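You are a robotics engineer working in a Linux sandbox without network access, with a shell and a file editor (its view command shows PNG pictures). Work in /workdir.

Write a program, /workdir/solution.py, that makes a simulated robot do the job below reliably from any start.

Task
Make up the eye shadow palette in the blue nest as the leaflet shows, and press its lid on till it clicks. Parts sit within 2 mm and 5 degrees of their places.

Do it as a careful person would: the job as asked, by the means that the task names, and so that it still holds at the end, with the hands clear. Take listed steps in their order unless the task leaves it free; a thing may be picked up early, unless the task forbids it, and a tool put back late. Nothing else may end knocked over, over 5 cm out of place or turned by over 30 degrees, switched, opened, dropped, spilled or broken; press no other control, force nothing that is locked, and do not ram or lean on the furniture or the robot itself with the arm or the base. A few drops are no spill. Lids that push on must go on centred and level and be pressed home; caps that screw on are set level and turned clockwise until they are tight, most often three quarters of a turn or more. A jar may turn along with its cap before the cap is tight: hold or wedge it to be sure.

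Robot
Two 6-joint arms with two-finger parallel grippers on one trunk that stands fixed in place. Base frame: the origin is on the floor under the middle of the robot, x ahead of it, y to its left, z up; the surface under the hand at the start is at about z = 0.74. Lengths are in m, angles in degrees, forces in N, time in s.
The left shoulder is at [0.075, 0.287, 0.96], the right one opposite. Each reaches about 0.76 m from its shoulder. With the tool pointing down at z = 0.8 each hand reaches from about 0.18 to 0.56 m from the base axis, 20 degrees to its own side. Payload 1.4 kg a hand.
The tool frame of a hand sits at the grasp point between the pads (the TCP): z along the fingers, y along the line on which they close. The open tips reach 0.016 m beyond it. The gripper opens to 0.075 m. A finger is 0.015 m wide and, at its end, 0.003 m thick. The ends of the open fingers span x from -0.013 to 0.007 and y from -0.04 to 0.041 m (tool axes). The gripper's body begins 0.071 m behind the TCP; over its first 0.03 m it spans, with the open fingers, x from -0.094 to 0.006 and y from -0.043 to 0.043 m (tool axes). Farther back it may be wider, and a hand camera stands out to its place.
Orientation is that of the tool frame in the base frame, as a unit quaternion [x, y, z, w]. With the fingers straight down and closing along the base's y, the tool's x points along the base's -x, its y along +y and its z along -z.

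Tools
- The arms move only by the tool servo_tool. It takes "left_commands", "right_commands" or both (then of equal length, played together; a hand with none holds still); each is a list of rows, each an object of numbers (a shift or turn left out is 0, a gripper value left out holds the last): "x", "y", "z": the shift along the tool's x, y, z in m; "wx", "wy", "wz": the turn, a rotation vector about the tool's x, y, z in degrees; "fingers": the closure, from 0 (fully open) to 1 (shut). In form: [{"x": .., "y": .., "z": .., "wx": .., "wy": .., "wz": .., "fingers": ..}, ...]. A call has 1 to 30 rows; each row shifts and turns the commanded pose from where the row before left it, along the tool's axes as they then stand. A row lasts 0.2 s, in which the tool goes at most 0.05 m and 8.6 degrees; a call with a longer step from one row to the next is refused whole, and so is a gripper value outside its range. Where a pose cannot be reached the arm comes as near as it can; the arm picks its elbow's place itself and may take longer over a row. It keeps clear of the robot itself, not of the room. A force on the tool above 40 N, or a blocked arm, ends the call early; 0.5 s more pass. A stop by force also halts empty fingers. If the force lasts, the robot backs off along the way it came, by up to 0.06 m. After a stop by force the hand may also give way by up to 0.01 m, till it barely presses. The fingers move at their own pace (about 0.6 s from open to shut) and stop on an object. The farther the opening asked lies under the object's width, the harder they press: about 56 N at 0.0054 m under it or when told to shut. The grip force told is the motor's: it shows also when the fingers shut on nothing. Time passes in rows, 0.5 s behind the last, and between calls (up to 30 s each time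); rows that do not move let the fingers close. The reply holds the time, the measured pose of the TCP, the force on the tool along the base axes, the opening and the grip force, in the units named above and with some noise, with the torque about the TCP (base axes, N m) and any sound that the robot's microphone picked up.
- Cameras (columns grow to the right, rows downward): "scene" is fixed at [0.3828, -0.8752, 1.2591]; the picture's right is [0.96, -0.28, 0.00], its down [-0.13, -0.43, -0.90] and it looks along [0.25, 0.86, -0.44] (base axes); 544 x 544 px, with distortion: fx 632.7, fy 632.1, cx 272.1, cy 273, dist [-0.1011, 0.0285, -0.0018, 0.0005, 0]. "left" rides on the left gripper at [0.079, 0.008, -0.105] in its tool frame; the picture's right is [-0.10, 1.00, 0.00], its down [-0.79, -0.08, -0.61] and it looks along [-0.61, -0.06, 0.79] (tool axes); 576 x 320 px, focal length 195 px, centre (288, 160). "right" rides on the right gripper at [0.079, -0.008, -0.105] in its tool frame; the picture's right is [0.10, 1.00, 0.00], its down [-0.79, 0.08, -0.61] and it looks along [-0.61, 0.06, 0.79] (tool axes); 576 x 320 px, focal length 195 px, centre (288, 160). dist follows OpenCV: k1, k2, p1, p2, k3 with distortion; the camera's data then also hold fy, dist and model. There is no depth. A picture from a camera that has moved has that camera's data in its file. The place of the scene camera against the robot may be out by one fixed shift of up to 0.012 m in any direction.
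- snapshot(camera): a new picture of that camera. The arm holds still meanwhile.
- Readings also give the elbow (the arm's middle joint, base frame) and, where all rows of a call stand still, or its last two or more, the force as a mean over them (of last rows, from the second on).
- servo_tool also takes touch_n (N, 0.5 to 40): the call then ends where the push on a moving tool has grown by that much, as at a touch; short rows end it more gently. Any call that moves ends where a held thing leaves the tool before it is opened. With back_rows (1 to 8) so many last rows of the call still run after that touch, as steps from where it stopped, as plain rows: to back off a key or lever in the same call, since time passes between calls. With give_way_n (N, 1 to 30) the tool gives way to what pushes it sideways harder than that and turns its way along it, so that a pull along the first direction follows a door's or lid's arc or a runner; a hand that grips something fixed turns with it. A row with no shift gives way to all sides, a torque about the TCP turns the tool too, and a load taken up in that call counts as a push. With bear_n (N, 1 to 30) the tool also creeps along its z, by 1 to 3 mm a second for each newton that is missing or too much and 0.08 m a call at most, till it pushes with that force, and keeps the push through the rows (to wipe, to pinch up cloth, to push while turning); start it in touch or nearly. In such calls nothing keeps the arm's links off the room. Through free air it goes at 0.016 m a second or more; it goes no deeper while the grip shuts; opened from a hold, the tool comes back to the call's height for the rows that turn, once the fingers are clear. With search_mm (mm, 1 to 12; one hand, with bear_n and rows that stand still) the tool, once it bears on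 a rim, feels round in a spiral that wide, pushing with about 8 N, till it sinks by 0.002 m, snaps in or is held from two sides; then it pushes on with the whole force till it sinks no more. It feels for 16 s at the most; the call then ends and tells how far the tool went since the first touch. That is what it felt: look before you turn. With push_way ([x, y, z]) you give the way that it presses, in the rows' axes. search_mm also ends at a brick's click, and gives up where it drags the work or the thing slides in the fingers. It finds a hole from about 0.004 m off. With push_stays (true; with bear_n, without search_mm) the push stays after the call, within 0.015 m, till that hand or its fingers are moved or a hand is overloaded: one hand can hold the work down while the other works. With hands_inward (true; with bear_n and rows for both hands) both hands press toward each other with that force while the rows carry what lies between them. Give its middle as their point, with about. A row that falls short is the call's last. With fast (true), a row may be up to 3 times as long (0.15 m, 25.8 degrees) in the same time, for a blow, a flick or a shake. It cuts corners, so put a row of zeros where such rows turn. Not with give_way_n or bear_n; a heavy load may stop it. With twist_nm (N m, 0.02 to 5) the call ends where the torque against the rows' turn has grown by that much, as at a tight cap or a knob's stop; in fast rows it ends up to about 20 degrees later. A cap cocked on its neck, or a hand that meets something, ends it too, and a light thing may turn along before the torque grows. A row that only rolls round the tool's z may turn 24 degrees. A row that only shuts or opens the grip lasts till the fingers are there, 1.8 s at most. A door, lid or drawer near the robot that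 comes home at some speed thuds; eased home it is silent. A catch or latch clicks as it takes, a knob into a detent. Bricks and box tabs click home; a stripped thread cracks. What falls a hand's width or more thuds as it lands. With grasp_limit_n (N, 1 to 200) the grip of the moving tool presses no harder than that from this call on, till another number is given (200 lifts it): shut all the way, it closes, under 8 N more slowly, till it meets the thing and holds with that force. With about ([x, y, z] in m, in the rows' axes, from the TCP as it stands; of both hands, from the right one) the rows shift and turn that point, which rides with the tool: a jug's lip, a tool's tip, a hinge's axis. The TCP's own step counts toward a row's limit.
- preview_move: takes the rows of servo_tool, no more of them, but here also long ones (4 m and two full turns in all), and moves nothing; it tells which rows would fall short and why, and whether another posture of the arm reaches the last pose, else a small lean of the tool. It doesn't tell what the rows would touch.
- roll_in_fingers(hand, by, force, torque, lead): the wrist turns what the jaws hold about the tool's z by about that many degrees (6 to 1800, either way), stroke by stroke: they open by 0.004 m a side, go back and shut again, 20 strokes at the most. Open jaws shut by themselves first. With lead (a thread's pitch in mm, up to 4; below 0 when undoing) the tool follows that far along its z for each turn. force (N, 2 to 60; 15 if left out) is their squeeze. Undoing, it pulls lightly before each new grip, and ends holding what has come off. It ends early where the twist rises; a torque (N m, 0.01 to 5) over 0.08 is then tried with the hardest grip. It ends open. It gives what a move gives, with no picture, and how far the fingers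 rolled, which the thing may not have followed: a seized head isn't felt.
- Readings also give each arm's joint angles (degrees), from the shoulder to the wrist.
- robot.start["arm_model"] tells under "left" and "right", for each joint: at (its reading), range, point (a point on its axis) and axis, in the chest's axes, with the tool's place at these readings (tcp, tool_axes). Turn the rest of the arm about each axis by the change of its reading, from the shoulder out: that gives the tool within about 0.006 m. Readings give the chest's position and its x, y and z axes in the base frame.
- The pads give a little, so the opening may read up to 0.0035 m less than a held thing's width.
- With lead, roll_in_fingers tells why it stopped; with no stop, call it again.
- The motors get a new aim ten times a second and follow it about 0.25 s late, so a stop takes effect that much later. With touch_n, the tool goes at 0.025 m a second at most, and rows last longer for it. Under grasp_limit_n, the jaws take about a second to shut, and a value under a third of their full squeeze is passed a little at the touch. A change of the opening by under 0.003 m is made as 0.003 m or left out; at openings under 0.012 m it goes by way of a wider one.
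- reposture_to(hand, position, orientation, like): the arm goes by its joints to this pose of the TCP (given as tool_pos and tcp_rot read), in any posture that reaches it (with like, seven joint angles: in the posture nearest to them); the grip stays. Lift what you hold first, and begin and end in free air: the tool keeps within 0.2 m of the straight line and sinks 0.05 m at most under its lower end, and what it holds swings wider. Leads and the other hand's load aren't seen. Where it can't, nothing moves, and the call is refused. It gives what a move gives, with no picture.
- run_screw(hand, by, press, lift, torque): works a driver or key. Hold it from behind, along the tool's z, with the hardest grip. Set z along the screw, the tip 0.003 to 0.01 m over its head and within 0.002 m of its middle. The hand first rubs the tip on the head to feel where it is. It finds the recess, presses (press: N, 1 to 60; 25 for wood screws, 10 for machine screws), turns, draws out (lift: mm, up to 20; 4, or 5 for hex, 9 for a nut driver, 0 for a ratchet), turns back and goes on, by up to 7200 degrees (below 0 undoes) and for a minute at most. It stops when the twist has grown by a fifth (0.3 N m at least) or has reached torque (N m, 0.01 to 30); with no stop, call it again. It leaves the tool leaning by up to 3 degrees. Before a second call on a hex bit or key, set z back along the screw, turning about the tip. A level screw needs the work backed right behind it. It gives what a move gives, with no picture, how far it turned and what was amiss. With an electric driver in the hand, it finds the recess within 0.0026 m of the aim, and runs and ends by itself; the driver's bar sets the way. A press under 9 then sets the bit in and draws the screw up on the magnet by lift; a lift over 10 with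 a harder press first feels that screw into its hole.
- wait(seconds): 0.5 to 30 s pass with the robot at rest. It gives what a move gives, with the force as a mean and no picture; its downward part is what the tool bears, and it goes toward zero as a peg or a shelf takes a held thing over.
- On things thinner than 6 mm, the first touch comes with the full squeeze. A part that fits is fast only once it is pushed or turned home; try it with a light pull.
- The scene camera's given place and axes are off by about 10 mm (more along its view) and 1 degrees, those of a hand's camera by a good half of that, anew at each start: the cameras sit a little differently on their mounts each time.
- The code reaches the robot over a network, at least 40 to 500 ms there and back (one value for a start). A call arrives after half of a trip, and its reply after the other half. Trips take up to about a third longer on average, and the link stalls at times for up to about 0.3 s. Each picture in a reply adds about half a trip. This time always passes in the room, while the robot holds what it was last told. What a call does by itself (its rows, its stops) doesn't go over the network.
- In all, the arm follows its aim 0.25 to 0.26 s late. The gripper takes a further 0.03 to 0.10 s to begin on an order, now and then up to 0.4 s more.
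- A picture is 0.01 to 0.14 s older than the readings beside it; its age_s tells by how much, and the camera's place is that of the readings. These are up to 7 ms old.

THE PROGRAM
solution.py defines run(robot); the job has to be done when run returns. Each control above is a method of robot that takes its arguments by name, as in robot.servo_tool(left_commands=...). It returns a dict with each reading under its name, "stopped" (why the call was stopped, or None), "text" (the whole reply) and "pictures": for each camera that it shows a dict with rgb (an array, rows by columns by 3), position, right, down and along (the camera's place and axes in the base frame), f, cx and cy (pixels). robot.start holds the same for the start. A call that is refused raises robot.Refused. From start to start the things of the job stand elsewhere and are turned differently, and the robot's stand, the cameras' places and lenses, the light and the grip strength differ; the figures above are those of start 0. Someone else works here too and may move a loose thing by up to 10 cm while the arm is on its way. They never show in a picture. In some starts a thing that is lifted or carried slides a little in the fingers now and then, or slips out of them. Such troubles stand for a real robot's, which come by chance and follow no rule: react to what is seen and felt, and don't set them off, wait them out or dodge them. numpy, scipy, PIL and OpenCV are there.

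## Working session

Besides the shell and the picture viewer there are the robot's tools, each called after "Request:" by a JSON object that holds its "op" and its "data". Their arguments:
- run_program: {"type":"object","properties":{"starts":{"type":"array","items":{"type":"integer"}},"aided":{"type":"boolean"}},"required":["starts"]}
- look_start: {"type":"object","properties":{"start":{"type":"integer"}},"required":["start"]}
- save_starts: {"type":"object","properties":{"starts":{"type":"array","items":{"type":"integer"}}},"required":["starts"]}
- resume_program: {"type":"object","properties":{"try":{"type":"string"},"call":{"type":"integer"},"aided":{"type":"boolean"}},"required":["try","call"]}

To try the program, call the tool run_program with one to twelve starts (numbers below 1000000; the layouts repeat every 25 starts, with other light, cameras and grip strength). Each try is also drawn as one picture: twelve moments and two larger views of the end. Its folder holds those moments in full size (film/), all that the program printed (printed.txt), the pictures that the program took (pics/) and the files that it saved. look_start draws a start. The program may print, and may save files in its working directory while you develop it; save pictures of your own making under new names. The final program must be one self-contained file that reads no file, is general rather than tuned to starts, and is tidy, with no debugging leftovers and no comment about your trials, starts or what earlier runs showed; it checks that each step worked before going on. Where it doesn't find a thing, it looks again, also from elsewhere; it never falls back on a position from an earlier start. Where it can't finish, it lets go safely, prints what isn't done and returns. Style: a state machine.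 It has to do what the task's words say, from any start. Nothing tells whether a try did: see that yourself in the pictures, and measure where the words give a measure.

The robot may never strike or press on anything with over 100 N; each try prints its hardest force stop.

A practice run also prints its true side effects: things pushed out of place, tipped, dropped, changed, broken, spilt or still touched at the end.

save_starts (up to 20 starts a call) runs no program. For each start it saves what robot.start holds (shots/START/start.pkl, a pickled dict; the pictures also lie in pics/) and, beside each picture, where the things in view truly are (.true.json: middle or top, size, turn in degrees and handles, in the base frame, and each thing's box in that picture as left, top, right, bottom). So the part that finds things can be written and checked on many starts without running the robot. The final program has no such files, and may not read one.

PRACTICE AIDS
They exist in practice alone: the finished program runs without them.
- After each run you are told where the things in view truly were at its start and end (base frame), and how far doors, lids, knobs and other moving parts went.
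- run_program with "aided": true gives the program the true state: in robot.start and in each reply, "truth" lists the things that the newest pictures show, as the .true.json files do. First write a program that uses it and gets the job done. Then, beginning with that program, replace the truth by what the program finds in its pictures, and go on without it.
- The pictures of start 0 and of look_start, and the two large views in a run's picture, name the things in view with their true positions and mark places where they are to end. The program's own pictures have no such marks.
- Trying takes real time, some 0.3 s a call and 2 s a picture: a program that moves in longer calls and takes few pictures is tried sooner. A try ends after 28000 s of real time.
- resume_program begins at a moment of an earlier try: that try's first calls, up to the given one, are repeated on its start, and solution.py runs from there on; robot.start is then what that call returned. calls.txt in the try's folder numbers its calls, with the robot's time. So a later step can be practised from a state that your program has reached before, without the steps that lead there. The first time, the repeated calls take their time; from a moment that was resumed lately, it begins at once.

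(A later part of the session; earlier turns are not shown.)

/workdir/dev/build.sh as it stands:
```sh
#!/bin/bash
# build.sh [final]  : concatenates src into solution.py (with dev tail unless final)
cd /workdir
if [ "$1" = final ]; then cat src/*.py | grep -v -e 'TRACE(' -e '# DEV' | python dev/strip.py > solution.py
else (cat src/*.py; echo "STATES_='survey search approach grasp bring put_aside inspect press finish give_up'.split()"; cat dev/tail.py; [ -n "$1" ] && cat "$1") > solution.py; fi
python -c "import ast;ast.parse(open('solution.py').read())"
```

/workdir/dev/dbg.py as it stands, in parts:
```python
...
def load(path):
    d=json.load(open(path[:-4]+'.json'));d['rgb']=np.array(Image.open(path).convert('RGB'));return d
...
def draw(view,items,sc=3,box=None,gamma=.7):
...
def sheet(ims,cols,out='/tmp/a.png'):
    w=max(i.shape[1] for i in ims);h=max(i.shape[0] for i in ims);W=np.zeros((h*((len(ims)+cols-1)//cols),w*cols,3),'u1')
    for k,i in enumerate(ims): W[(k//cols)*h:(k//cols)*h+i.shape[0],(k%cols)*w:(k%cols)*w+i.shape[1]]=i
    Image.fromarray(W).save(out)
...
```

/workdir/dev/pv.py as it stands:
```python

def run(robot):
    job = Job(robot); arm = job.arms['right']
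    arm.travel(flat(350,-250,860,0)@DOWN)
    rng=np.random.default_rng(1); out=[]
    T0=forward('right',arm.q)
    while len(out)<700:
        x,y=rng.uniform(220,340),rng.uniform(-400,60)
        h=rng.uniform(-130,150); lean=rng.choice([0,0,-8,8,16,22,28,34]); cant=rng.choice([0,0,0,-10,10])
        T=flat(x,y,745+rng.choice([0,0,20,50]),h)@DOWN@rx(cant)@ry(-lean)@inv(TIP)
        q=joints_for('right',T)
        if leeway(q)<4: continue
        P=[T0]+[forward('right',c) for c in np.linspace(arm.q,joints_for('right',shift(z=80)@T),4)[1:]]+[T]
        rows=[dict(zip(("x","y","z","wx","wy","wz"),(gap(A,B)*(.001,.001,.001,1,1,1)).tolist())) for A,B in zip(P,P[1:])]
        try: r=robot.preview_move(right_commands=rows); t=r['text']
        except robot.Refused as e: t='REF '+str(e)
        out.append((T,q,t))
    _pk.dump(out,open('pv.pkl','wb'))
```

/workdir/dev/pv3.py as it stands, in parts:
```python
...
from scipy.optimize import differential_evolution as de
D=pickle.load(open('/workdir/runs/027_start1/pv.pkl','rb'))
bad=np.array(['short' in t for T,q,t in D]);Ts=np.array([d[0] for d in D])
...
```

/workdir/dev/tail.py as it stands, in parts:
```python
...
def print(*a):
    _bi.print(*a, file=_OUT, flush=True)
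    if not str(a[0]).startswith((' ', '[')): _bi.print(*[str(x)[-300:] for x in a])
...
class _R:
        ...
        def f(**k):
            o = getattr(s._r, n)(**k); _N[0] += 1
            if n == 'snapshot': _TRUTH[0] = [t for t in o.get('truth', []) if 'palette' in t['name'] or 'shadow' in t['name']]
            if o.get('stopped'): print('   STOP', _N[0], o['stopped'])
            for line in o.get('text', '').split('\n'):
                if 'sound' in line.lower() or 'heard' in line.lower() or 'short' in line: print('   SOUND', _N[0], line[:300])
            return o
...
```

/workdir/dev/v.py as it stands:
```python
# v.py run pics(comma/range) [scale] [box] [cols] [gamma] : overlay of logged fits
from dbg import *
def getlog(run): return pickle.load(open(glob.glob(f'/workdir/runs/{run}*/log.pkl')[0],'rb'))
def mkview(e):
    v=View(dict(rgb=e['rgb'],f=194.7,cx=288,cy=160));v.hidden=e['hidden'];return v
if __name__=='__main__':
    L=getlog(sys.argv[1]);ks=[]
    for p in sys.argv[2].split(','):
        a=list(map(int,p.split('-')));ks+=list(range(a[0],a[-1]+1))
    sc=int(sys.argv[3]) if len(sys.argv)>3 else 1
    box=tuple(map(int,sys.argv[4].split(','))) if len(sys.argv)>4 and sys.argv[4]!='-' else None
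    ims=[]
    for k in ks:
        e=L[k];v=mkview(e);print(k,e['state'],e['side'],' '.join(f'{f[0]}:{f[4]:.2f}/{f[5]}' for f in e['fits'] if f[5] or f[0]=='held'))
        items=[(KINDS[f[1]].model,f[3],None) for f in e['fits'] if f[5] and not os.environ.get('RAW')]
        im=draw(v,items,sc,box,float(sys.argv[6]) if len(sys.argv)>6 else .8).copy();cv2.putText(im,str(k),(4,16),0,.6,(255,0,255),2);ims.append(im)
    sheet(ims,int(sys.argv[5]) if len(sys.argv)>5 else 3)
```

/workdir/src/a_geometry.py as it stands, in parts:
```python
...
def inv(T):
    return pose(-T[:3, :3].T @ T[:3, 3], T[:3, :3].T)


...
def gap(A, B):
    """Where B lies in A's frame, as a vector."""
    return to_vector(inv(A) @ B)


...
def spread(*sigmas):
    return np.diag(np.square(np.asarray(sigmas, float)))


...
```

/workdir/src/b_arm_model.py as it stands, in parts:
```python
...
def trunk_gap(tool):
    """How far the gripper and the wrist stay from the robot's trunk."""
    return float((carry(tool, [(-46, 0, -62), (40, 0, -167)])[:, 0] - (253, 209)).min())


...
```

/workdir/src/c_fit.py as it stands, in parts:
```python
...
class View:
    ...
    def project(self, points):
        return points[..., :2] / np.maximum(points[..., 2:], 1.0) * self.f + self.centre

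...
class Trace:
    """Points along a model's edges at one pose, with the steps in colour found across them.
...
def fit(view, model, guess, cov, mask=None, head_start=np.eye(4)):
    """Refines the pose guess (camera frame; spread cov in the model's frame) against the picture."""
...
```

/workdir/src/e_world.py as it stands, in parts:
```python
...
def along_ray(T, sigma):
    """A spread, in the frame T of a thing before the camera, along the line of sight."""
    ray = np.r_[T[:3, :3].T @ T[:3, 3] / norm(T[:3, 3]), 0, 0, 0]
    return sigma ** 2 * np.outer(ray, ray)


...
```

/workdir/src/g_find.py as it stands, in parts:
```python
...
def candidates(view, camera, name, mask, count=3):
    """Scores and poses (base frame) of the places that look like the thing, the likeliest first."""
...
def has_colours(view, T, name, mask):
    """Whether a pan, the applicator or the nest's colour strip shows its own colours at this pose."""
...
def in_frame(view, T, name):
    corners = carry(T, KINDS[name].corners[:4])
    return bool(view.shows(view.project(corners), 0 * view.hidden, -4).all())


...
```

Request:
{"op": "run_program", "data": {"starts": [2,5,6,7,8,14], "aided": true}}

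```text
start 2: the program ran to its end; ended at 236 s after 100 calls; force stops 0; side effects: none; picture: runs/028_start2/film.png
truly, at the start (base frame, m): palette nest middle [0.397, 0.038, 0.748], turned -102.0 degrees; palette case middle [0.46, 0.411, 0.757], turned -109.0 degrees; palette insert middle [0.544, 0.382, 0.757], turned -109.0 degrees; eye shadow pan middle [0.61, -0.244, 0.756], turned -89.0 degrees; eye shadow pan middle [0.611, -0.312, 0.756], turned -89.0 degrees; eye shadow pan middle [0.613, -0.38, 0.756], turned -89.0 degrees; eye shadow pan middle [0.53, -0.245, 0.756], turned -89.0 degrees; eye shadow pan middle [0.531, -0.313, 0.756], turned -89.0 degrees; eye shadow pan middle [0.533, -0.381, 0.756], turned -89.0 degrees; shadow applicator middle [0.446, -0.315, 0.756], turned -89.0 degrees; palette lid middle [0.627, 0.353, 0.757], turned -109.0 degrees; yellow t-shirt middle [0.31, -0.686, 0.775], its own corners (two of the hem, then the upper outer ends) [[0.305, -0.767, 0.742], [0.287, -0.691, 0.741], [0.408, -0.67, 0.741], [0.237, -0.747, 0.743]], the middle of its top edge [0.362, -0.594, 0.742], 17% lying open; second palette tray middle [0.526, -0.313, 0.746], turned -89.0 degrees; first palette tray middle [0.544, 0.382, 0.75], turned -109.0 degrees
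truly, at the end (base frame, m): palette nest middle [0.397, 0.038, 0.748], turned -102.0 degrees; palette case middle [0.46, 0.411, 0.757], turned -109.0 degrees; palette insert middle [0.544, 0.382, 0.757], turned -109.0 degrees; eye shadow pan middle [0.61, -0.244, 0.756], turned -89.0 degrees; eye shadow pan middle [0.611, -0.312, 0.756], turned -89.0 degrees; eye shadow pan middle [0.613, -0.38, 0.756], turned -89.0 degrees; eye shadow pan middle [0.53, -0.245, 0.756], turned -89.0 degrees; eye shadow pan middle [0.531, -0.313, 0.756], turned -89.0 degrees; eye shadow pan middle [0.533, -0.381, 0.756], turned -89.0 degrees; shadow applicator middle [0.446, -0.315, 0.756], turned -89.0 degrees; palette lid middle [0.627, 0.353, 0.757], turned -109.0 degrees; second palette tray middle [0.526, -0.313, 0.746], turned -89.0 degrees; first palette tray middle [0.544, 0.382, 0.75], turned -109.0 degrees; yellow t-shirt middle [0.31, -0.686, 0.775], its own corners (two of the hem, then the upper outer ends) [[0.305, -0.767, 0.742], [0.287, -0.691, 0.741], [0.408, -0.67, 0.741], [0.237, -0.747, 0.743]], the middle of its top edge [0.362, -0.594, 0.742], 17% lying open; gift box middle [0.19, 0.74, 0.885], turned 0.0 degrees; small parcel middle [0.4, 0.8, 0.9], turned 0.0 degrees
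Stopped: the applicator is nowhere to be seen
Not done: case, insert, cream, pink, gold, brown, purple, green, applicator, lid, pressing the lid on

start 5: the program ran to its end; ended at 229 s after 91 calls; force stops 0; side effects: none; picture: runs/028_start5/film.png
truly, at the start (base frame, m): palette nest middle [0.417, 0.009, 0.748], turned 28.0 degrees; palette case middle [0.431, 0.296, 0.757], turned -93.0 degrees; palette insert middle [0.518, 0.291, 0.757], turned -93.0 degrees; eye shadow pan middle [0.614, -0.319, 0.756], turned -108.0 degrees; eye shadow pan middle [0.594, -0.384, 0.756], turned -108.0 degrees; eye shadow pan middle [0.573, -0.449, 0.756], turned -108.0 degrees; eye shadow pan middle [0.538, -0.295, 0.756], turned -108.0 degrees; eye shadow pan middle [0.517, -0.36, 0.756], turned -108.0 degrees; eye shadow pan middle [0.497, -0.425, 0.756], turned -108.0 degrees; shadow applicator middle [0.436, -0.334, 0.756], turned -108.0 degrees; palette lid middle [0.606, 0.286, 0.757], turned -93.0 degrees; yellow t-shirt middle [0.31, -0.686, 0.775], its own corners (two of the hem, then the upper outer ends) [[0.305, -0.767, 0.742], [0.287, -0.691, 0.741], [0.408, -0.67, 0.741], [0.237, -0.747, 0.743]], the middle of its top edge [0.362, -0.594, 0.742], 17% lying open; first palette tray middle [0.518, 0.291, 0.75], turned -93.0 degrees; second palette tray middle [0.513, -0.358, 0.746], turned -108.0 degrees
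truly, at the end (base frame, m): palette nest middle [0.417, 0.009, 0.748], turned 28.0 degrees; palette case middle [0.431, 0.296, 0.757], turned -93.0 degrees; palette insert middle [0.518, 0.291, 0.757], turned -93.0 degrees; eye shadow pan middle [0.614, -0.319, 0.756], turned -108.0 degrees; eye shadow pan middle [0.594, -0.384, 0.756], turned -108.0 degrees; eye shadow pan middle [0.573, -0.449, 0.756], turned -108.0 degrees; eye shadow pan middle [0.538, -0.295, 0.756], turned -108.0 degrees; eye shadow pan middle [0.517, -0.36, 0.756], turned -108.0 degrees; eye shadow pan middle [0.497, -0.425, 0.756], turned -108.0 degrees; shadow applicator middle [0.436, -0.334, 0.756], turned -108.0 degrees; palette lid middle [0.606, 0.286, 0.757], turned -93.0 degrees; second palette tray middle [0.513, -0.358, 0.746], turned -108.0 degrees; first palette tray middle [0.518, 0.291, 0.75], turned -93.0 degrees; yellow t-shirt middle [0.31, -0.686, 0.775], its own corners (two of the hem, then the upper outer ends) [[0.305, -0.767, 0.742], [0.287, -0.691, 0.741], [0.408, -0.67, 0.741], [0.237, -0.747, 0.743]], the middle of its top edge [0.362, -0.594, 0.742], 17% lying open; gift box middle [0.19, 0.74, 0.885], turned 0.0 degrees; small parcel middle [0.4, 0.8, 0.9], turned 0.0 degrees
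Stopped: the applicator is nowhere to be seen
Not done: case, insert, cream, pink, gold, brown, purple, green, applicator, lid, pressing the lid on

start 6: the program ran to its end; ended at 266 s after 101 calls; force stops 0; side effects: none; picture: runs/028_start6/film.png
truly, at the start (base frame, m): palette nest middle [0.432, -0.075, 0.748], turned -37.0 degrees; palette case middle [0.485, 0.386, 0.757], turned -106.0 degrees; palette insert middle [0.569, 0.362, 0.757], turned -106.0 degrees; eye shadow pan middle [0.633, -0.311, 0.756], turned -91.0 degrees; eye shadow pan middle [0.631, -0.379, 0.756], turned -91.0 degrees; eye shadow pan middle [0.629, -0.447, 0.756], turned -91.0 degrees; eye shadow pan middle [0.553, -0.309, 0.756], turned -91.0 degrees; eye shadow pan middle [0.551, -0.377, 0.756], turned -91.0 degrees; eye shadow pan middle [0.549, -0.445, 0.756], turned -91.0 degrees; shadow applicator middle [0.466, -0.375, 0.756], turned -91.0 degrees; palette lid middle [0.653, 0.337, 0.757], turned -106.0 degrees; yellow t-shirt middle [0.31, -0.686, 0.775], its own corners (two of the hem, then the upper outer ends) [[0.305, -0.767, 0.742], [0.287, -0.691, 0.741], [0.408, -0.67, 0.741], [0.237, -0.747, 0.743]], the middle of its top edge [0.362, -0.594, 0.742], 17% lying open; gift box middle [0.19, 0.74, 0.885], turned 0.0 degrees; first palette tray middle [0.569, 0.362, 0.75], turned -106.0 degrees; small parcel middle [0.4, 0.8, 0.9], turned 0.0 degrees; second palette tray middle [0.546, -0.377, 0.746], turned -91.0 degrees
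truly, at the end (base frame, m): palette nest middle [0.432, -0.075, 0.748], turned -37.0 degrees; palette case middle [0.485, 0.386, 0.757], turned -106.0 degrees; palette insert middle [0.569, 0.362, 0.757], turned -106.0 degrees; eye shadow pan middle [0.633, -0.311, 0.756], turned -91.0 degrees; eye shadow pan middle [0.631, -0.379, 0.756], turned -91.0 degrees; eye shadow pan middle [0.629, -0.447, 0.756], turned -91.0 degrees; eye shadow pan middle [0.553, -0.309, 0.756], turned -91.0 degrees; eye shadow pan middle [0.551, -0.377, 0.756], turned -91.0 degrees; eye shadow pan middle [0.549, -0.445, 0.756], turned -91.0 degrees; shadow applicator middle [0.466, -0.375, 0.756], turned -91.0 degrees; palette lid middle [0.653, 0.337, 0.757], turned -106.0 degrees; second palette tray middle [0.546, -0.377, 0.746], turned -91.0 degrees; first palette tray middle [0.569, 0.362, 0.75], turned -106.0 degrees; yellow t-shirt middle [0.31, -0.686, 0.775], its own corners (two of the hem, then the upper outer ends) [[0.305, -0.767, 0.742], [0.287, -0.691, 0.741], [0.408, -0.67, 0.741], [0.237, -0.747, 0.743]], the middle of its top edge [0.362, -0.594, 0.742], 17% lying open; gift box middle [0.19, 0.74, 0.885], turned 0.0 degrees; small parcel middle [0.4, 0.8, 0.9], turned 0.0 degrees
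Stopped: the applicator is nowhere to be seen
Not done: case, insert, cream, pink, gold, brown, purple, green, applicator, lid, pressing the lid on

start 7: the program ran to its end; ended at 583 s after 295 calls; force stops 0; side effects: none; picture: runs/028_start7/film.png
truly, at the start (base frame, m): palette nest middle [0.477, -0.033, 0.748], turned -149.0 degrees; palette case middle [0.438, 0.382, 0.757], turned -103.0 degrees; palette insert middle [0.524, 0.362, 0.757], turned -103.0 degrees; eye shadow pan middle [0.638, -0.249, 0.756], turned -90.0 degrees; eye shadow pan middle [0.638, -0.317, 0.756], turned -90.0 degrees; eye shadow pan middle [0.638, -0.385, 0.756], turned -90.0 degrees; eye shadow pan middle [0.558, -0.249, 0.756], turned -90.0 degrees; eye shadow pan middle [0.558, -0.317, 0.756], turned -90.0 degrees; eye shadow pan middle [0.558, -0.385, 0.756], turned -90.0 degrees; shadow applicator middle [0.473, -0.317, 0.756], turned -90.0 degrees; palette lid middle [0.61, 0.343, 0.757], turned -103.0 degrees; yellow t-shirt middle [0.31, -0.686, 0.775], its own corners (two of the hem, then the upper outer ends) [[0.305, -0.767, 0.742], [0.287, -0.691, 0.741], [0.408, -0.67, 0.741], [0.237, -0.747, 0.743]], the middle of its top edge [0.362, -0.594, 0.742], 17% lying open; gift box middle [0.19, 0.74, 0.885], turned 0.0 degrees; first palette tray middle [0.524, 0.362, 0.75], turned -103.0 degrees; gift box lid middle [0.19, 0.817, 0.977], turned to 110.0 degrees (shut 0.0, open 115.0); small parcel middle [0.4, 0.8, 0.9], turned 0.0 degrees
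truly, at the end (base frame, m): palette nest middle [0.474, -0.018, 0.748], turned -144.0 degrees; palette case middle [0.552, -0.059, 0.758], turned 89.0 degrees; palette insert middle [0.378, 0.065, 0.745], turned -150.0 degrees; eye shadow pan middle [0.638, -0.249, 0.756], turned -90.0 degrees; eye shadow pan middle [0.638, -0.317, 0.756], turned -90.0 degrees; eye shadow pan middle [0.638, -0.385, 0.756], turned -90.0 degrees; eye shadow pan middle [0.558, -0.249, 0.756], turned -90.0 degrees; eye shadow pan middle [0.558, -0.317, 0.756], turned -90.0 degrees; eye shadow pan middle [0.558, -0.385, 0.756], turned -90.0 degrees; shadow applicator middle [0.473, -0.317, 0.756], turned -90.0 degrees; palette lid middle [0.61, 0.343, 0.757], turned -103.0 degrees; second palette tray middle [0.553, -0.317, 0.746], turned -90.0 degrees; first palette tray middle [0.524, 0.362, 0.75], turned -103.0 degrees; yellow t-shirt middle [0.31, -0.686, 0.775], its own corners (two of the hem, then the upper outer ends) [[0.305, -0.767, 0.742], [0.287, -0.691, 0.741], [0.408, -0.67, 0.741], [0.237, -0.747, 0.743]], the middle of its top edge [0.362, -0.594, 0.742], 17% lying open; gift box middle [0.19, 0.74, 0.885], turned 0.0 degrees; small parcel middle [0.4, 0.8, 0.9], turned 0.0 degrees
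truly, parts that move: gift box lid turns from 0 (shut) to 115 (open) degrees: 110 at the start, 110 to 110 on the way, 110 at the end
Stopped: too many tries to seat the insert
Not done: insert, cream, pink, gold, brown, purple, green, applicator, lid, pressing the lid on

start 8: the program ran to its end; ended at 754 s after 404 calls; force stops 0; side effects: none; picture: runs/028_start8/film.png
truly, at the start (base frame, m): palette nest middle [0.448, 0.094, 0.748], turned 156.0 degrees; palette case middle [0.466, 0.357, 0.757], turned -83.0 degrees; palette insert middle [0.553, 0.367, 0.757], turned -83.0 degrees; eye shadow pan middle [0.611, -0.235, 0.756], turned -86.0 degrees; eye shadow pan middle [0.616, -0.303, 0.756], turned -86.0 degrees; eye shadow pan middle [0.62, -0.37, 0.756], turned -86.0 degrees; eye shadow pan middle [0.531, -0.24, 0.756], turned -86.0 degrees; eye shadow pan middle [0.536, -0.308, 0.756], turned -86.0 degrees; eye shadow pan middle [0.54, -0.376, 0.756], turned -86.0 degrees; shadow applicator middle [0.451, -0.313, 0.756], turned -86.0 degrees; palette lid middle [0.641, 0.377, 0.757], turned -83.0 degrees; yellow t-shirt middle [0.31, -0.686, 0.775], its own corners (two of the hem, then the upper outer ends) [[0.305, -0.767, 0.742], [0.287, -0.691, 0.741], [0.408, -0.67, 0.741], [0.237, -0.747, 0.743]], the middle of its top edge [0.362, -0.594, 0.742], 17% lying open; gift box middle [0.19, 0.74, 0.885], turned 0.0 degrees; second palette tray middle [0.531, -0.308, 0.746], turned -86.0 degrees; small parcel middle [0.4, 0.8, 0.9], turned 0.0 degrees; first palette tray middle [0.553, 0.367, 0.75], turned -83.0 degrees
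truly, at the end (base frame, m): palette nest middle [0.448, 0.094, 0.748], turned 156.0 degrees; palette case middle [0.445, 0.086, 0.757], turned 156.0 degrees; palette insert middle [0.445, 0.085, 0.761], turned 156.0 degrees; eye shadow pan middle [0.43, 0.084, 0.765], turned -24.0 degrees; eye shadow pan middle [0.501, 0.053, 0.765], turned -23.0 degrees; eye shadow pan middle [0.382, 0.105, 0.765], turned -24.0 degrees; eye shadow pan middle [0.477, 0.063, 0.765], turned -24.0 degrees; eye shadow pan middle [0.407, 0.095, 0.765], turned 156.0 degrees; eye shadow pan middle [0.454, 0.074, 0.765], turned -24.0 degrees; shadow applicator middle [0.451, 0.099, 0.765], turned 156.0 degrees; palette lid middle [0.445, 0.086, 0.767], turned -24.0 degrees; second palette tray middle [0.531, -0.308, 0.746], turned -86.0 degrees; first palette tray middle [0.553, 0.367, 0.75], turned -83.0 degrees; yellow t-shirt middle [0.31, -0.686, 0.775], its own corners (two of the hem, then the upper outer ends) [[0.305, -0.767, 0.742], [0.287, -0.691, 0.741], [0.408, -0.67, 0.741], [0.237, -0.747, 0.743]], the middle of its top edge [0.362, -0.594, 0.742], 17% lying open; gift box middle [0.19, 0.74, 0.885], turned 0.0 degrees; small parcel middle [0.4, 0.8, 0.9], turned 0.0 degrees
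The insert left the fingers.

start 14: the program ran to its end; ended at 677 s after 333 calls; force stops 0; side effects: none; picture: runs/028_start14/film.png
truly, at the start (base frame, m): palette nest middle [0.428, 0.058, 0.748], turned 27.0 degrees; palette case middle [0.464, 0.359, 0.757], turned -81.0 degrees; palette insert middle [0.551, 0.373, 0.757], turned -81.0 degrees; eye shadow pan middle [0.633, -0.316, 0.756], turned -103.0 degrees; eye shadow pan middle [0.618, -0.383, 0.756], turned -103.0 degrees; eye shadow pan middle [0.603, -0.449, 0.756], turned -103.0 degrees; eye shadow pan middle [0.554, -0.299, 0.756], turned -103.0 degrees; eye shadow pan middle [0.54, -0.365, 0.756], turned -103.0 degrees; eye shadow pan middle [0.525, -0.431, 0.756], turned -103.0 degrees; shadow applicator middle [0.457, -0.346, 0.756], turned -103.0 degrees; palette lid middle [0.638, 0.386, 0.757], turned -81.0 degrees; yellow t-shirt middle [0.31, -0.686, 0.775], its own corners (two of the hem, then the upper outer ends) [[0.305, -0.767, 0.742], [0.287, -0.691, 0.741], [0.408, -0.67, 0.741], [0.237, -0.747, 0.743]], the middle of its top edge [0.362, -0.594, 0.742], 17% lying open; gift box middle [0.19, 0.74, 0.885], turned 0.0 degrees; gift box lid middle [0.19, 0.817, 0.977], turned to 110.0 degrees (shut 0.0, open 115.0); small parcel middle [0.4, 0.8, 0.9], turned 0.0 degrees; second palette tray middle [0.535, -0.364, 0.746], turned -103.0 degrees
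truly, at the end (base frame, m): palette nest middle [0.428, 0.058, 0.748], turned 27.0 degrees; palette case middle [0.424, 0.065, 0.757], turned -153.0 degrees; palette insert middle [0.423, 0.065, 0.761], turned 27.0 degrees; eye shadow pan middle [0.633, -0.316, 0.756], turned -103.0 degrees; eye shadow pan middle [0.363, 0.041, 0.765], turned 27.0 degrees; eye shadow pan middle [0.603, -0.449, 0.756], turned -103.0 degrees; eye shadow pan middle [0.386, 0.053, 0.765], turned -153.0 degrees; eye shadow pan middle [0.54, -0.365, 0.756], turned -103.0 degrees; eye shadow pan middle [0.408, 0.065, 0.765], turned 27.0 degrees; shadow applicator middle [0.457, -0.346, 0.756], turned -103.0 degrees; palette lid middle [0.638, 0.386, 0.757], turned -81.0 degrees; first palette tray middle [0.551, 0.373, 0.75], turned -81.0 degrees; second palette tray middle [0.535, -0.364, 0.746], turned -103.0 degrees; yellow t-shirt middle [0.31, -0.686, 0.775], its own corners (two of the hem, then the upper outer ends) [[0.305, -0.767, 0.742], [0.287, -0.691, 0.741], [0.408, -0.67, 0.741], [0.237, -0.747, 0.743]], the middle of its top edge [0.362, -0.594, 0.742], 17% lying open; gift box middle [0.19, 0.74, 0.885], turned 0.0 degrees
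truly, parts that move: gift box lid turns from 0 (shut) to 115 (open) degrees: 110 at the start, 110 to 110 on the way, 110 at the end
Stopped: the brown is nowhere to be seen
Not done: brown, purple, green, applicator, lid, pressing the lid on
```

```bash
cd /workdir/dev && head -30 ../runs/028_start2/dev.txt | cut -c1-200; python v.py 028_start2 0-11 1 - 3 | cut -c1-150
```

```text
[survey None c0 p0]
[search nest c0 p0]
[survey None c6 p3]
[search insert c6 p3]
[survey None c8 p4]
[search applicator c8 p4]
Stopped: the applicator is nowhere to be seen
[give_up None c99 p45]
Not done: case, insert, cream, pink, gold, brown, purple, green, applicator, lid, pressing the lid on
[finish None c99 p45]
0 search nest left 
1 search nest left 
2 search nest left nest:0.96/574
3 search insert left insert:0.97/193
4 search applicator right 
5 search applicator right 
6 search applicator right cream:1.00/25 brown:1.00/22 green:1.00/23
7 search applicator right 
8 search applicator right cream:1.00/16 brown:1.00/11
9 search applicator right cream:1.00/28 brown:1.00/23 green:1.00/30
10 search applicator right 
11 search applicator right cream:1.00/31 brown:1.00/31 green:1.00/29
```

View /tmp/a.png

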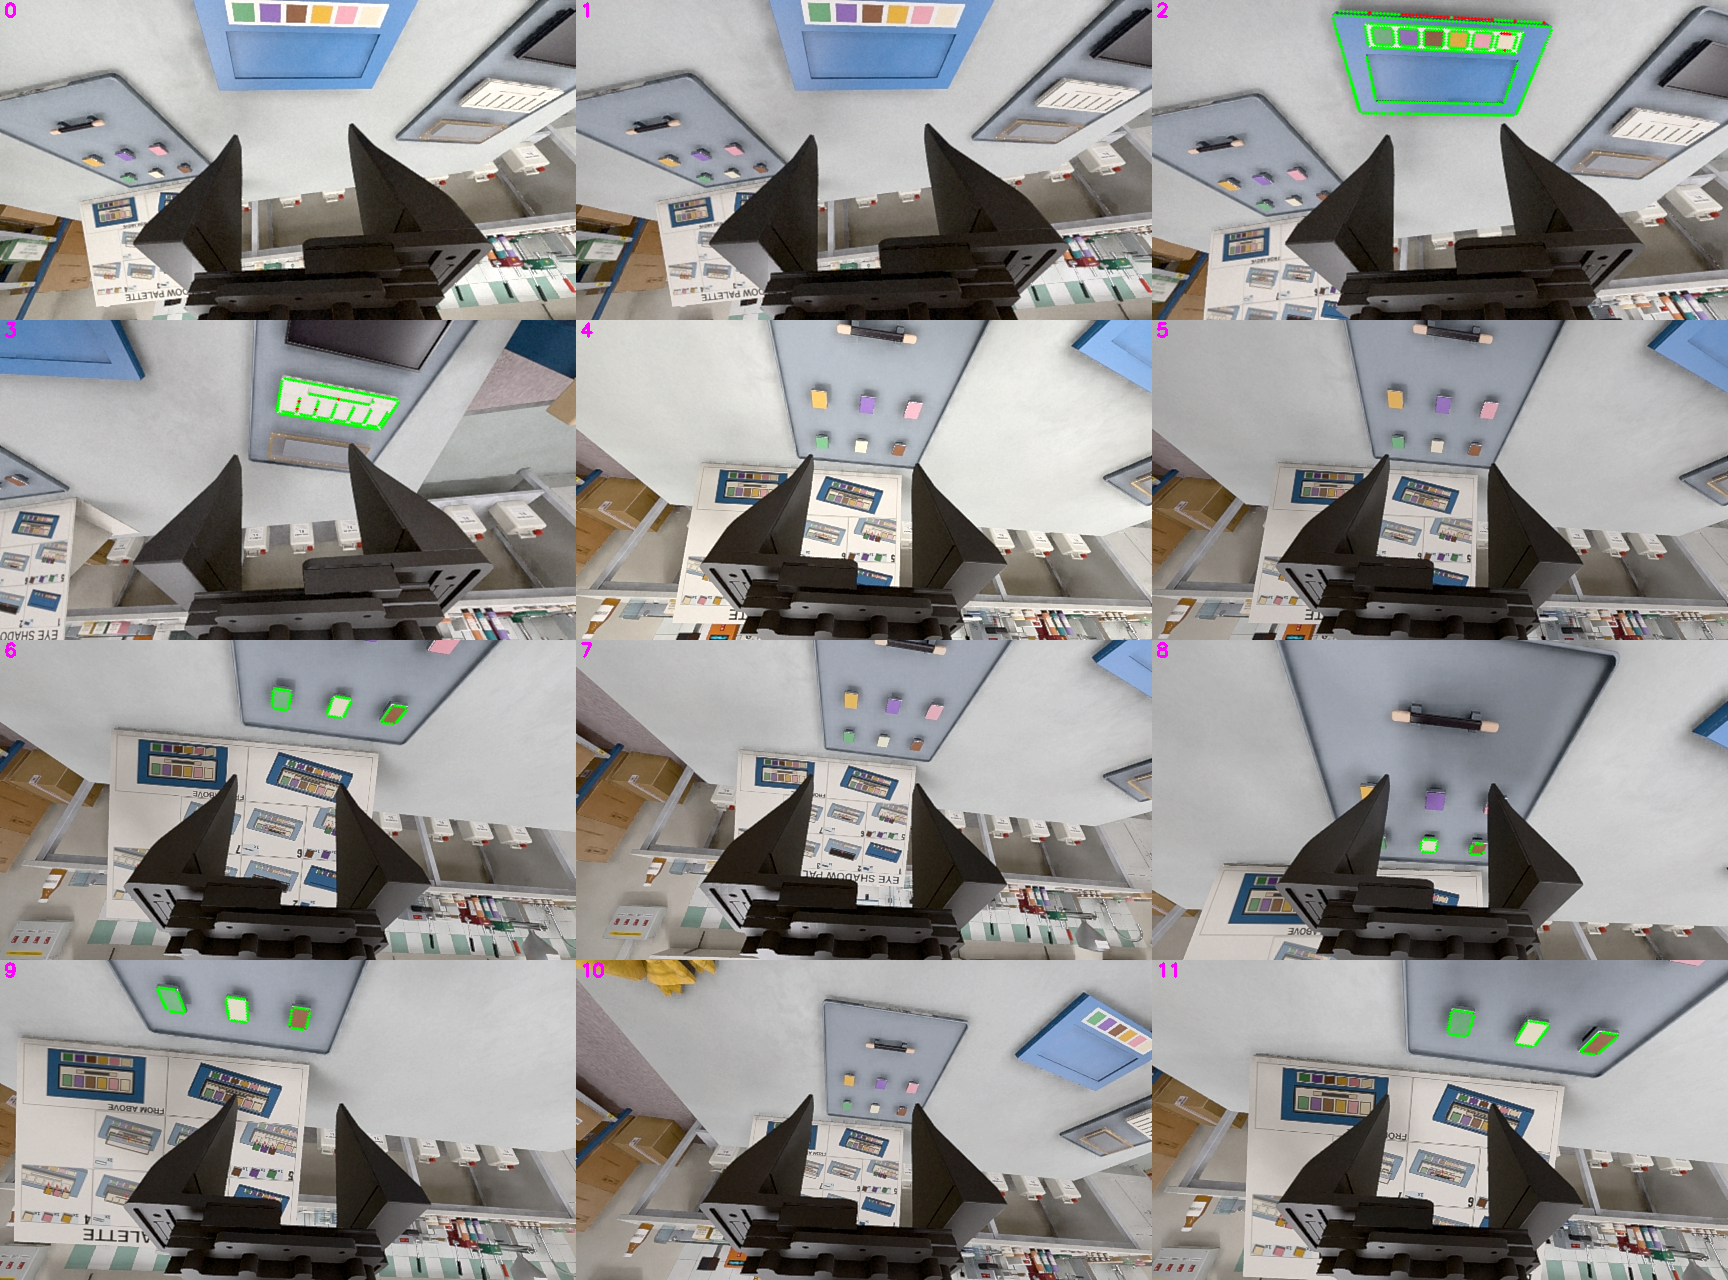

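```bash
cd /workdir/dev && cat > t13.py <<'E'
from v import *
ims=[]
for run,ks in (('028_start2',(5,8,10)),('028_start5',range(4,12)),('028_start6',range(4,12))):
    L=getlog(run)
    for k in ks:
        e=L[k];v=mkview(e);name='applicator'
        if e['side']!='right': continue
        for sc,pl in candidates(v,e['cam'],name,v.hidden)[:1]:
            if sc<.4: continue
            g=inv(e['cam'])@pl;f=fit(v,applicator_model,g,spread(7,3,1,3,3,3)+along_ray(g,12))
            whole=len(Trace(v,applicator_model,f.T,0*v.hidden).uv)
            print(run,k,round(sc,2),round(f.share,2),f.count,whole,in_frame(v,f.T,name),has_colours(v,f.T,name,v.hidden),gap(g,f.T).round(),inv(f.T)[:3,3].round())
            u=v.project(f.T[:3,3]).astype(int);ims.append(draw(v,[(applicator_model,f.T,None)],4,(max(u[0]-60,0),max(u[1]-30,0),120,60)))
sheet(ims,4)
E
python t13.py
```

```text
028_start2 5 0.88 0.37 12 24 True False [-0.  1. -0.  0. -1. -1.] [209. 297. 254.]
028_start2 8 0.89 0.59 21 32 True False [-0. -5. -1.  1. -1. -0.] [ 28. 249. 162.]
028_start2 10 0.85 0.29 8 20 True False [-0. -2. -0.  0.  0.  0.] [ 16. 373. 319.]
028_start5 4 0.8 0.39 13 30 True False [-0. -6. -0. -0. -0. -0.] [ 67. 269. 255.]
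028_start5 5 0.66 0.23 25 69 True False [ 0. -1. -0. -0. -0. -0.] [-89. 159. 206.]
028_start5 6 0.89 0.79 28 34 True False [-3. 11. -6. -2. -1.  1.] [  85. -221.  157.]
028_start5 7 0.76 0.51 27 36 True False [-4.  1.  1.  0.  0. -1.] [-319. -228.  275.]
028_start5 8 0.88 0.47 28 55 False False [ 0. -1. -0. -0.  1.  2.] [-279.  189.  313.]
028_start5 9 0.89 0.42 40 65 True False [ -4. -10.  -6.   1.   0.   0.] [110. 190. 167.]
028_start5 10 0.87 0.17 26 96 True False [-2. -7. -3.  0. -1. -1.] [ 77. 149. 166.]
028_start5 11 0.87 0.3 14 34 True False [-0. -2. -0. -0.  1.  1.] [166. 350. 279.]
028_start6 6 0.89 0.51 24 48 False False [ 0. -1. -1.  0.  1.  1.] [-35. 186. 321.]
028_start6 7 0.81 0.35 24 42 True False [-0.  0.  0.  0.  0.  1.] [-178.   48.  164.]
028_start6 8 0.89 0.29 23 62 True False [-1.  1.  2.  0. -0.  0.] [ -54. -134.  164.]
028_start6 9 0.82 0.33 24 52 False False [-0. -1.  0. -0.  0. -0.] [ -76. -105.  256.]
028_start6 10 0.8 0.18 22 79 True False [-1.  3. -2.  0.  0. -1.] [ 69. -88. 163.]
028_start6 11 0.68 0.12 19 99 True False [-1.  2. -2. -0.  0.  2.] [ 86.  31. 167.]
```

View /tmp/a.png

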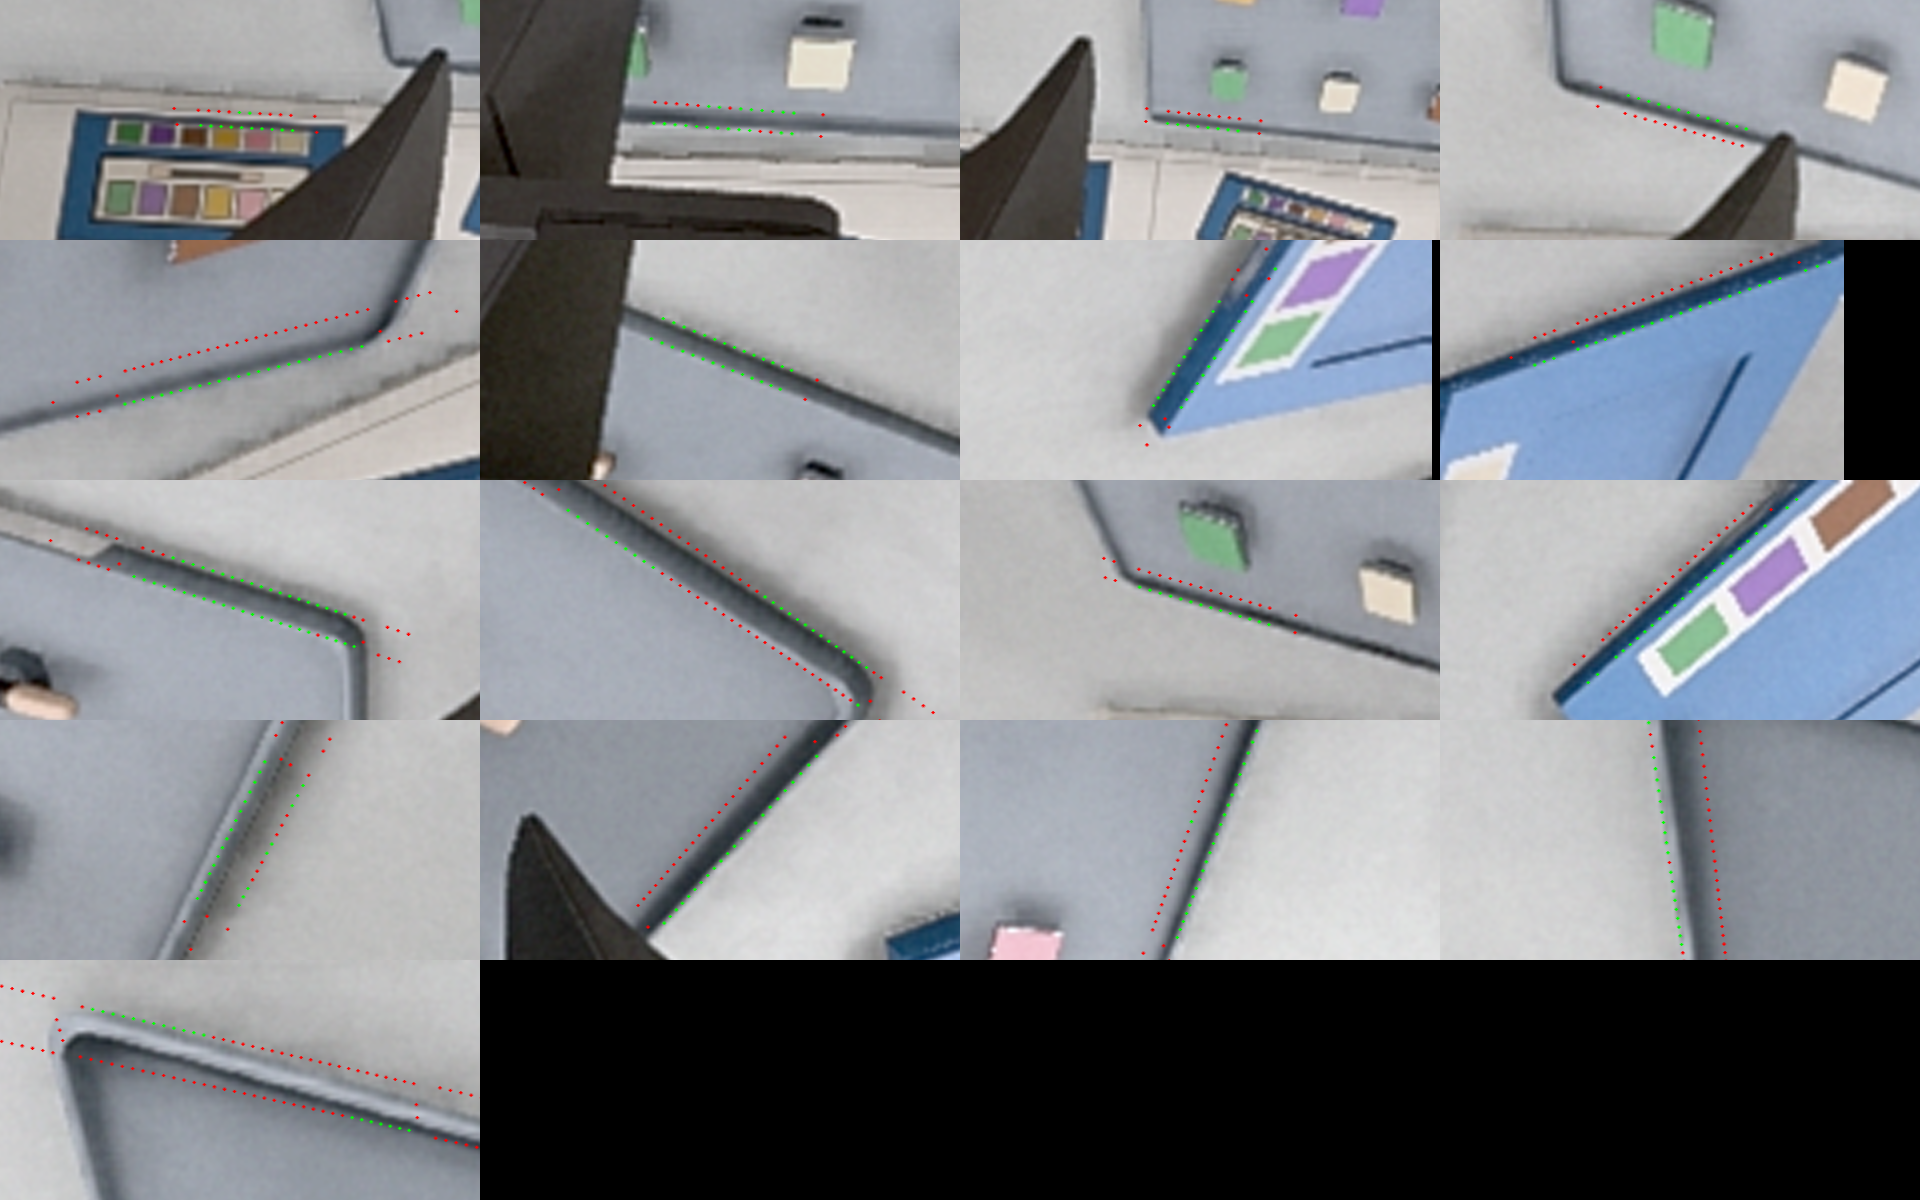

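```bash
cd /workdir && sed -i 's/x,y=rng.uniform(220,340),rng.uniform(-400,60)/x,y=rng.uniform(170,320),rng.uniform(-420,100)/; s/745+rng.choice(\[0,0,20,50\])/rng.uniform(790,1020)/; s/lean=rng.choice(\[0,0,-8,8,16,22,28,34\]); cant=rng.choice(\[0,0,0,-10,10\])/lean=rng.choice([0,0,-12,12,24]); cant=0/; s/shift(z=80)@T/shift(x=60)@T/' dev/pv.py && dev/build.sh dev/pv.py
```

```text
(no output)
```

Request:
{"op": "run_program", "data": {"starts": [1], "aided": true}}

```text
start 1: the program crashed; ended at 0 s after 0 calls; force stops 0; side effects: none; picture: runs/029_start1/film.png
truly, at the start (base frame, m): palette nest middle [0.409, -0.007, 0.748], turned -50.0 degrees; palette case middle [0.467, 0.409, 0.757], turned -106.0 degrees; palette insert middle [0.552, 0.385, 0.757], turned -106.0 degrees; eye shadow pan middle [0.619, -0.257, 0.756], turned -106.0 degrees; eye shadow pan middle [0.6, -0.322, 0.756], turned -106.0 degrees; eye shadow pan middle [0.581, -0.388, 0.756], turned -106.0 degrees; eye shadow pan middle [0.542, -0.235, 0.756], turned -106.0 degrees; eye shadow pan middle [0.523, -0.301, 0.756], turned -106.0 degrees; eye shadow pan middle [0.505, -0.366, 0.756], turned -106.0 degrees; shadow applicator middle [0.441, -0.277, 0.756], turned -106.0 degrees; palette lid middle [0.636, 0.36, 0.757], turned -106.0 degrees; gift box middle [0.19, 0.74, 0.885], turned 0.0 degrees; yellow t-shirt middle [0.31, -0.686, 0.775], its own corners (two of the hem, then the upper outer ends) [[0.305, -0.767, 0.742], [0.287, -0.691, 0.741], [0.408, -0.67, 0.741], [0.237, -0.747, 0.743]], the middle of its top edge [0.362, -0.594, 0.742], 17% lying open; gift box lid middle [0.19, 0.817, 0.977], turned to 110.0 degrees (shut 0.0, open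 115.0); small parcel middle [0.4, 0.8, 0.9], turned 0.0 degrees; first palette tray middle [0.552, 0.385, 0.75], turned -106.0 degrees
truly, at the end (base frame, m): palette nest middle [0.409, -0.007, 0.748], turned -50.0 degrees; palette case middle [0.467, 0.409, 0.757], turned -106.0 degrees; palette insert middle [0.552, 0.385, 0.757], turned -106.0 degrees; eye shadow pan middle [0.619, -0.257, 0.756], turned -106.0 degrees; eye shadow pan middle [0.6, -0.322, 0.756], turned -106.0 degrees; eye shadow pan middle [0.581, -0.388, 0.756], turned -106.0 degrees; eye shadow pan middle [0.542, -0.235, 0.756], turned -106.0 degrees; eye shadow pan middle [0.523, -0.301, 0.756], turned -106.0 degrees; eye shadow pan middle [0.505, -0.366, 0.756], turned -106.0 degrees; shadow applicator middle [0.441, -0.277, 0.756], turned -106.0 degrees; palette lid middle [0.636, 0.36, 0.757], turned -106.0 degrees; gift box middle [0.19, 0.74, 0.885], turned 0.0 degrees; yellow t-shirt middle [0.31, -0.686, 0.775], its own corners (two of the hem, then the upper outer ends) [[0.305, -0.767, 0.742], [0.287, -0.691, 0.741], [0.408, -0.67, 0.741], [0.237, -0.747, 0.743]], the middle of its top edge [0.362, -0.594, 0.742], 17% lying open; gift box lid middle [0.19, 0.817, 0.977], turned to 110.0 degrees (shut 0.0, open 115.0); small parcel middle [0.4, 0.8, 0.9], turned 0.0 degrees; first palette tray middle [0.552, 0.385, 0.75], turned -106.0 degrees
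truly, parts that move: gift box lid turns from 0 (shut) to 115 (open) degrees: 110 at the start, 110 to 110 on the way, 110 at the end
Traceback (most recent call last):
  File "solution.py", line 1500, in run
    job = Job(robot); arm = job.arms['right']
                            ~~~~~~~~^^^^^^^^^
TypeError: list indices must be integers or slices, not str
```

```bash
cd /workdir/dev && cat > pv2.py <<'E'
from dbg import *
D=pickle.load(open('/workdir/runs/029_start1/pv.pkl','rb'))+pickle.load(open('/workdir/runs/027_start1/pv.pkl','rb'))
bad=np.array(['short' in t for T,q,t in D])
print(collections.Counter(re.sub(r'[-\d.]+','#',t)[28:90] for T,q,t in D).most_common(6))
ims=[]
for mode in 'zy':
    im=np.full((500,620,3),255,'u1')
    for g in range(-100,100,25): cv2.line(im,(0,250-2*g),(620,250-2*g),(220,220,220));cv2.putText(im,str(g),(0,250-2*g),0,.4,(0,0,0))
    for z in range(750,1050,50): cv2.putText(im,str(z),((z-730)*2,490),0,.4,(0,0,0))
    for (T,q,t),b in zip(D,bad):
        if mode=='y' and T[2,3]<880: continue
        cv2.circle(im,(int((T[2,3]-730)*2 if mode=='z' else 120-T[1,3]),int(250-2*trunk_gap(T))),2,(255,0,0) if b else (0,160,0),-1)
    ims.append(im)
sheet(ims,2)
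E
python pv2.py
```

```text
Traceback (most recent call last):
  File "/workdir/dev/pv2.py", line 2, in <module>
    D=pickle.load(open('/workdir/runs/029_start1/pv.pkl','rb'))+pickle.load(open('/workdir/runs/027_start1/pv.pkl','rb'))
                  ~~~~^^^^^^^^^^^^^^^^^^^^^^^^^^^^^^^^^^^^^^^^
FileNotFoundError: [Errno 2] No such file or directory: '/workdir/runs/029_start1/pv.pkl'
```

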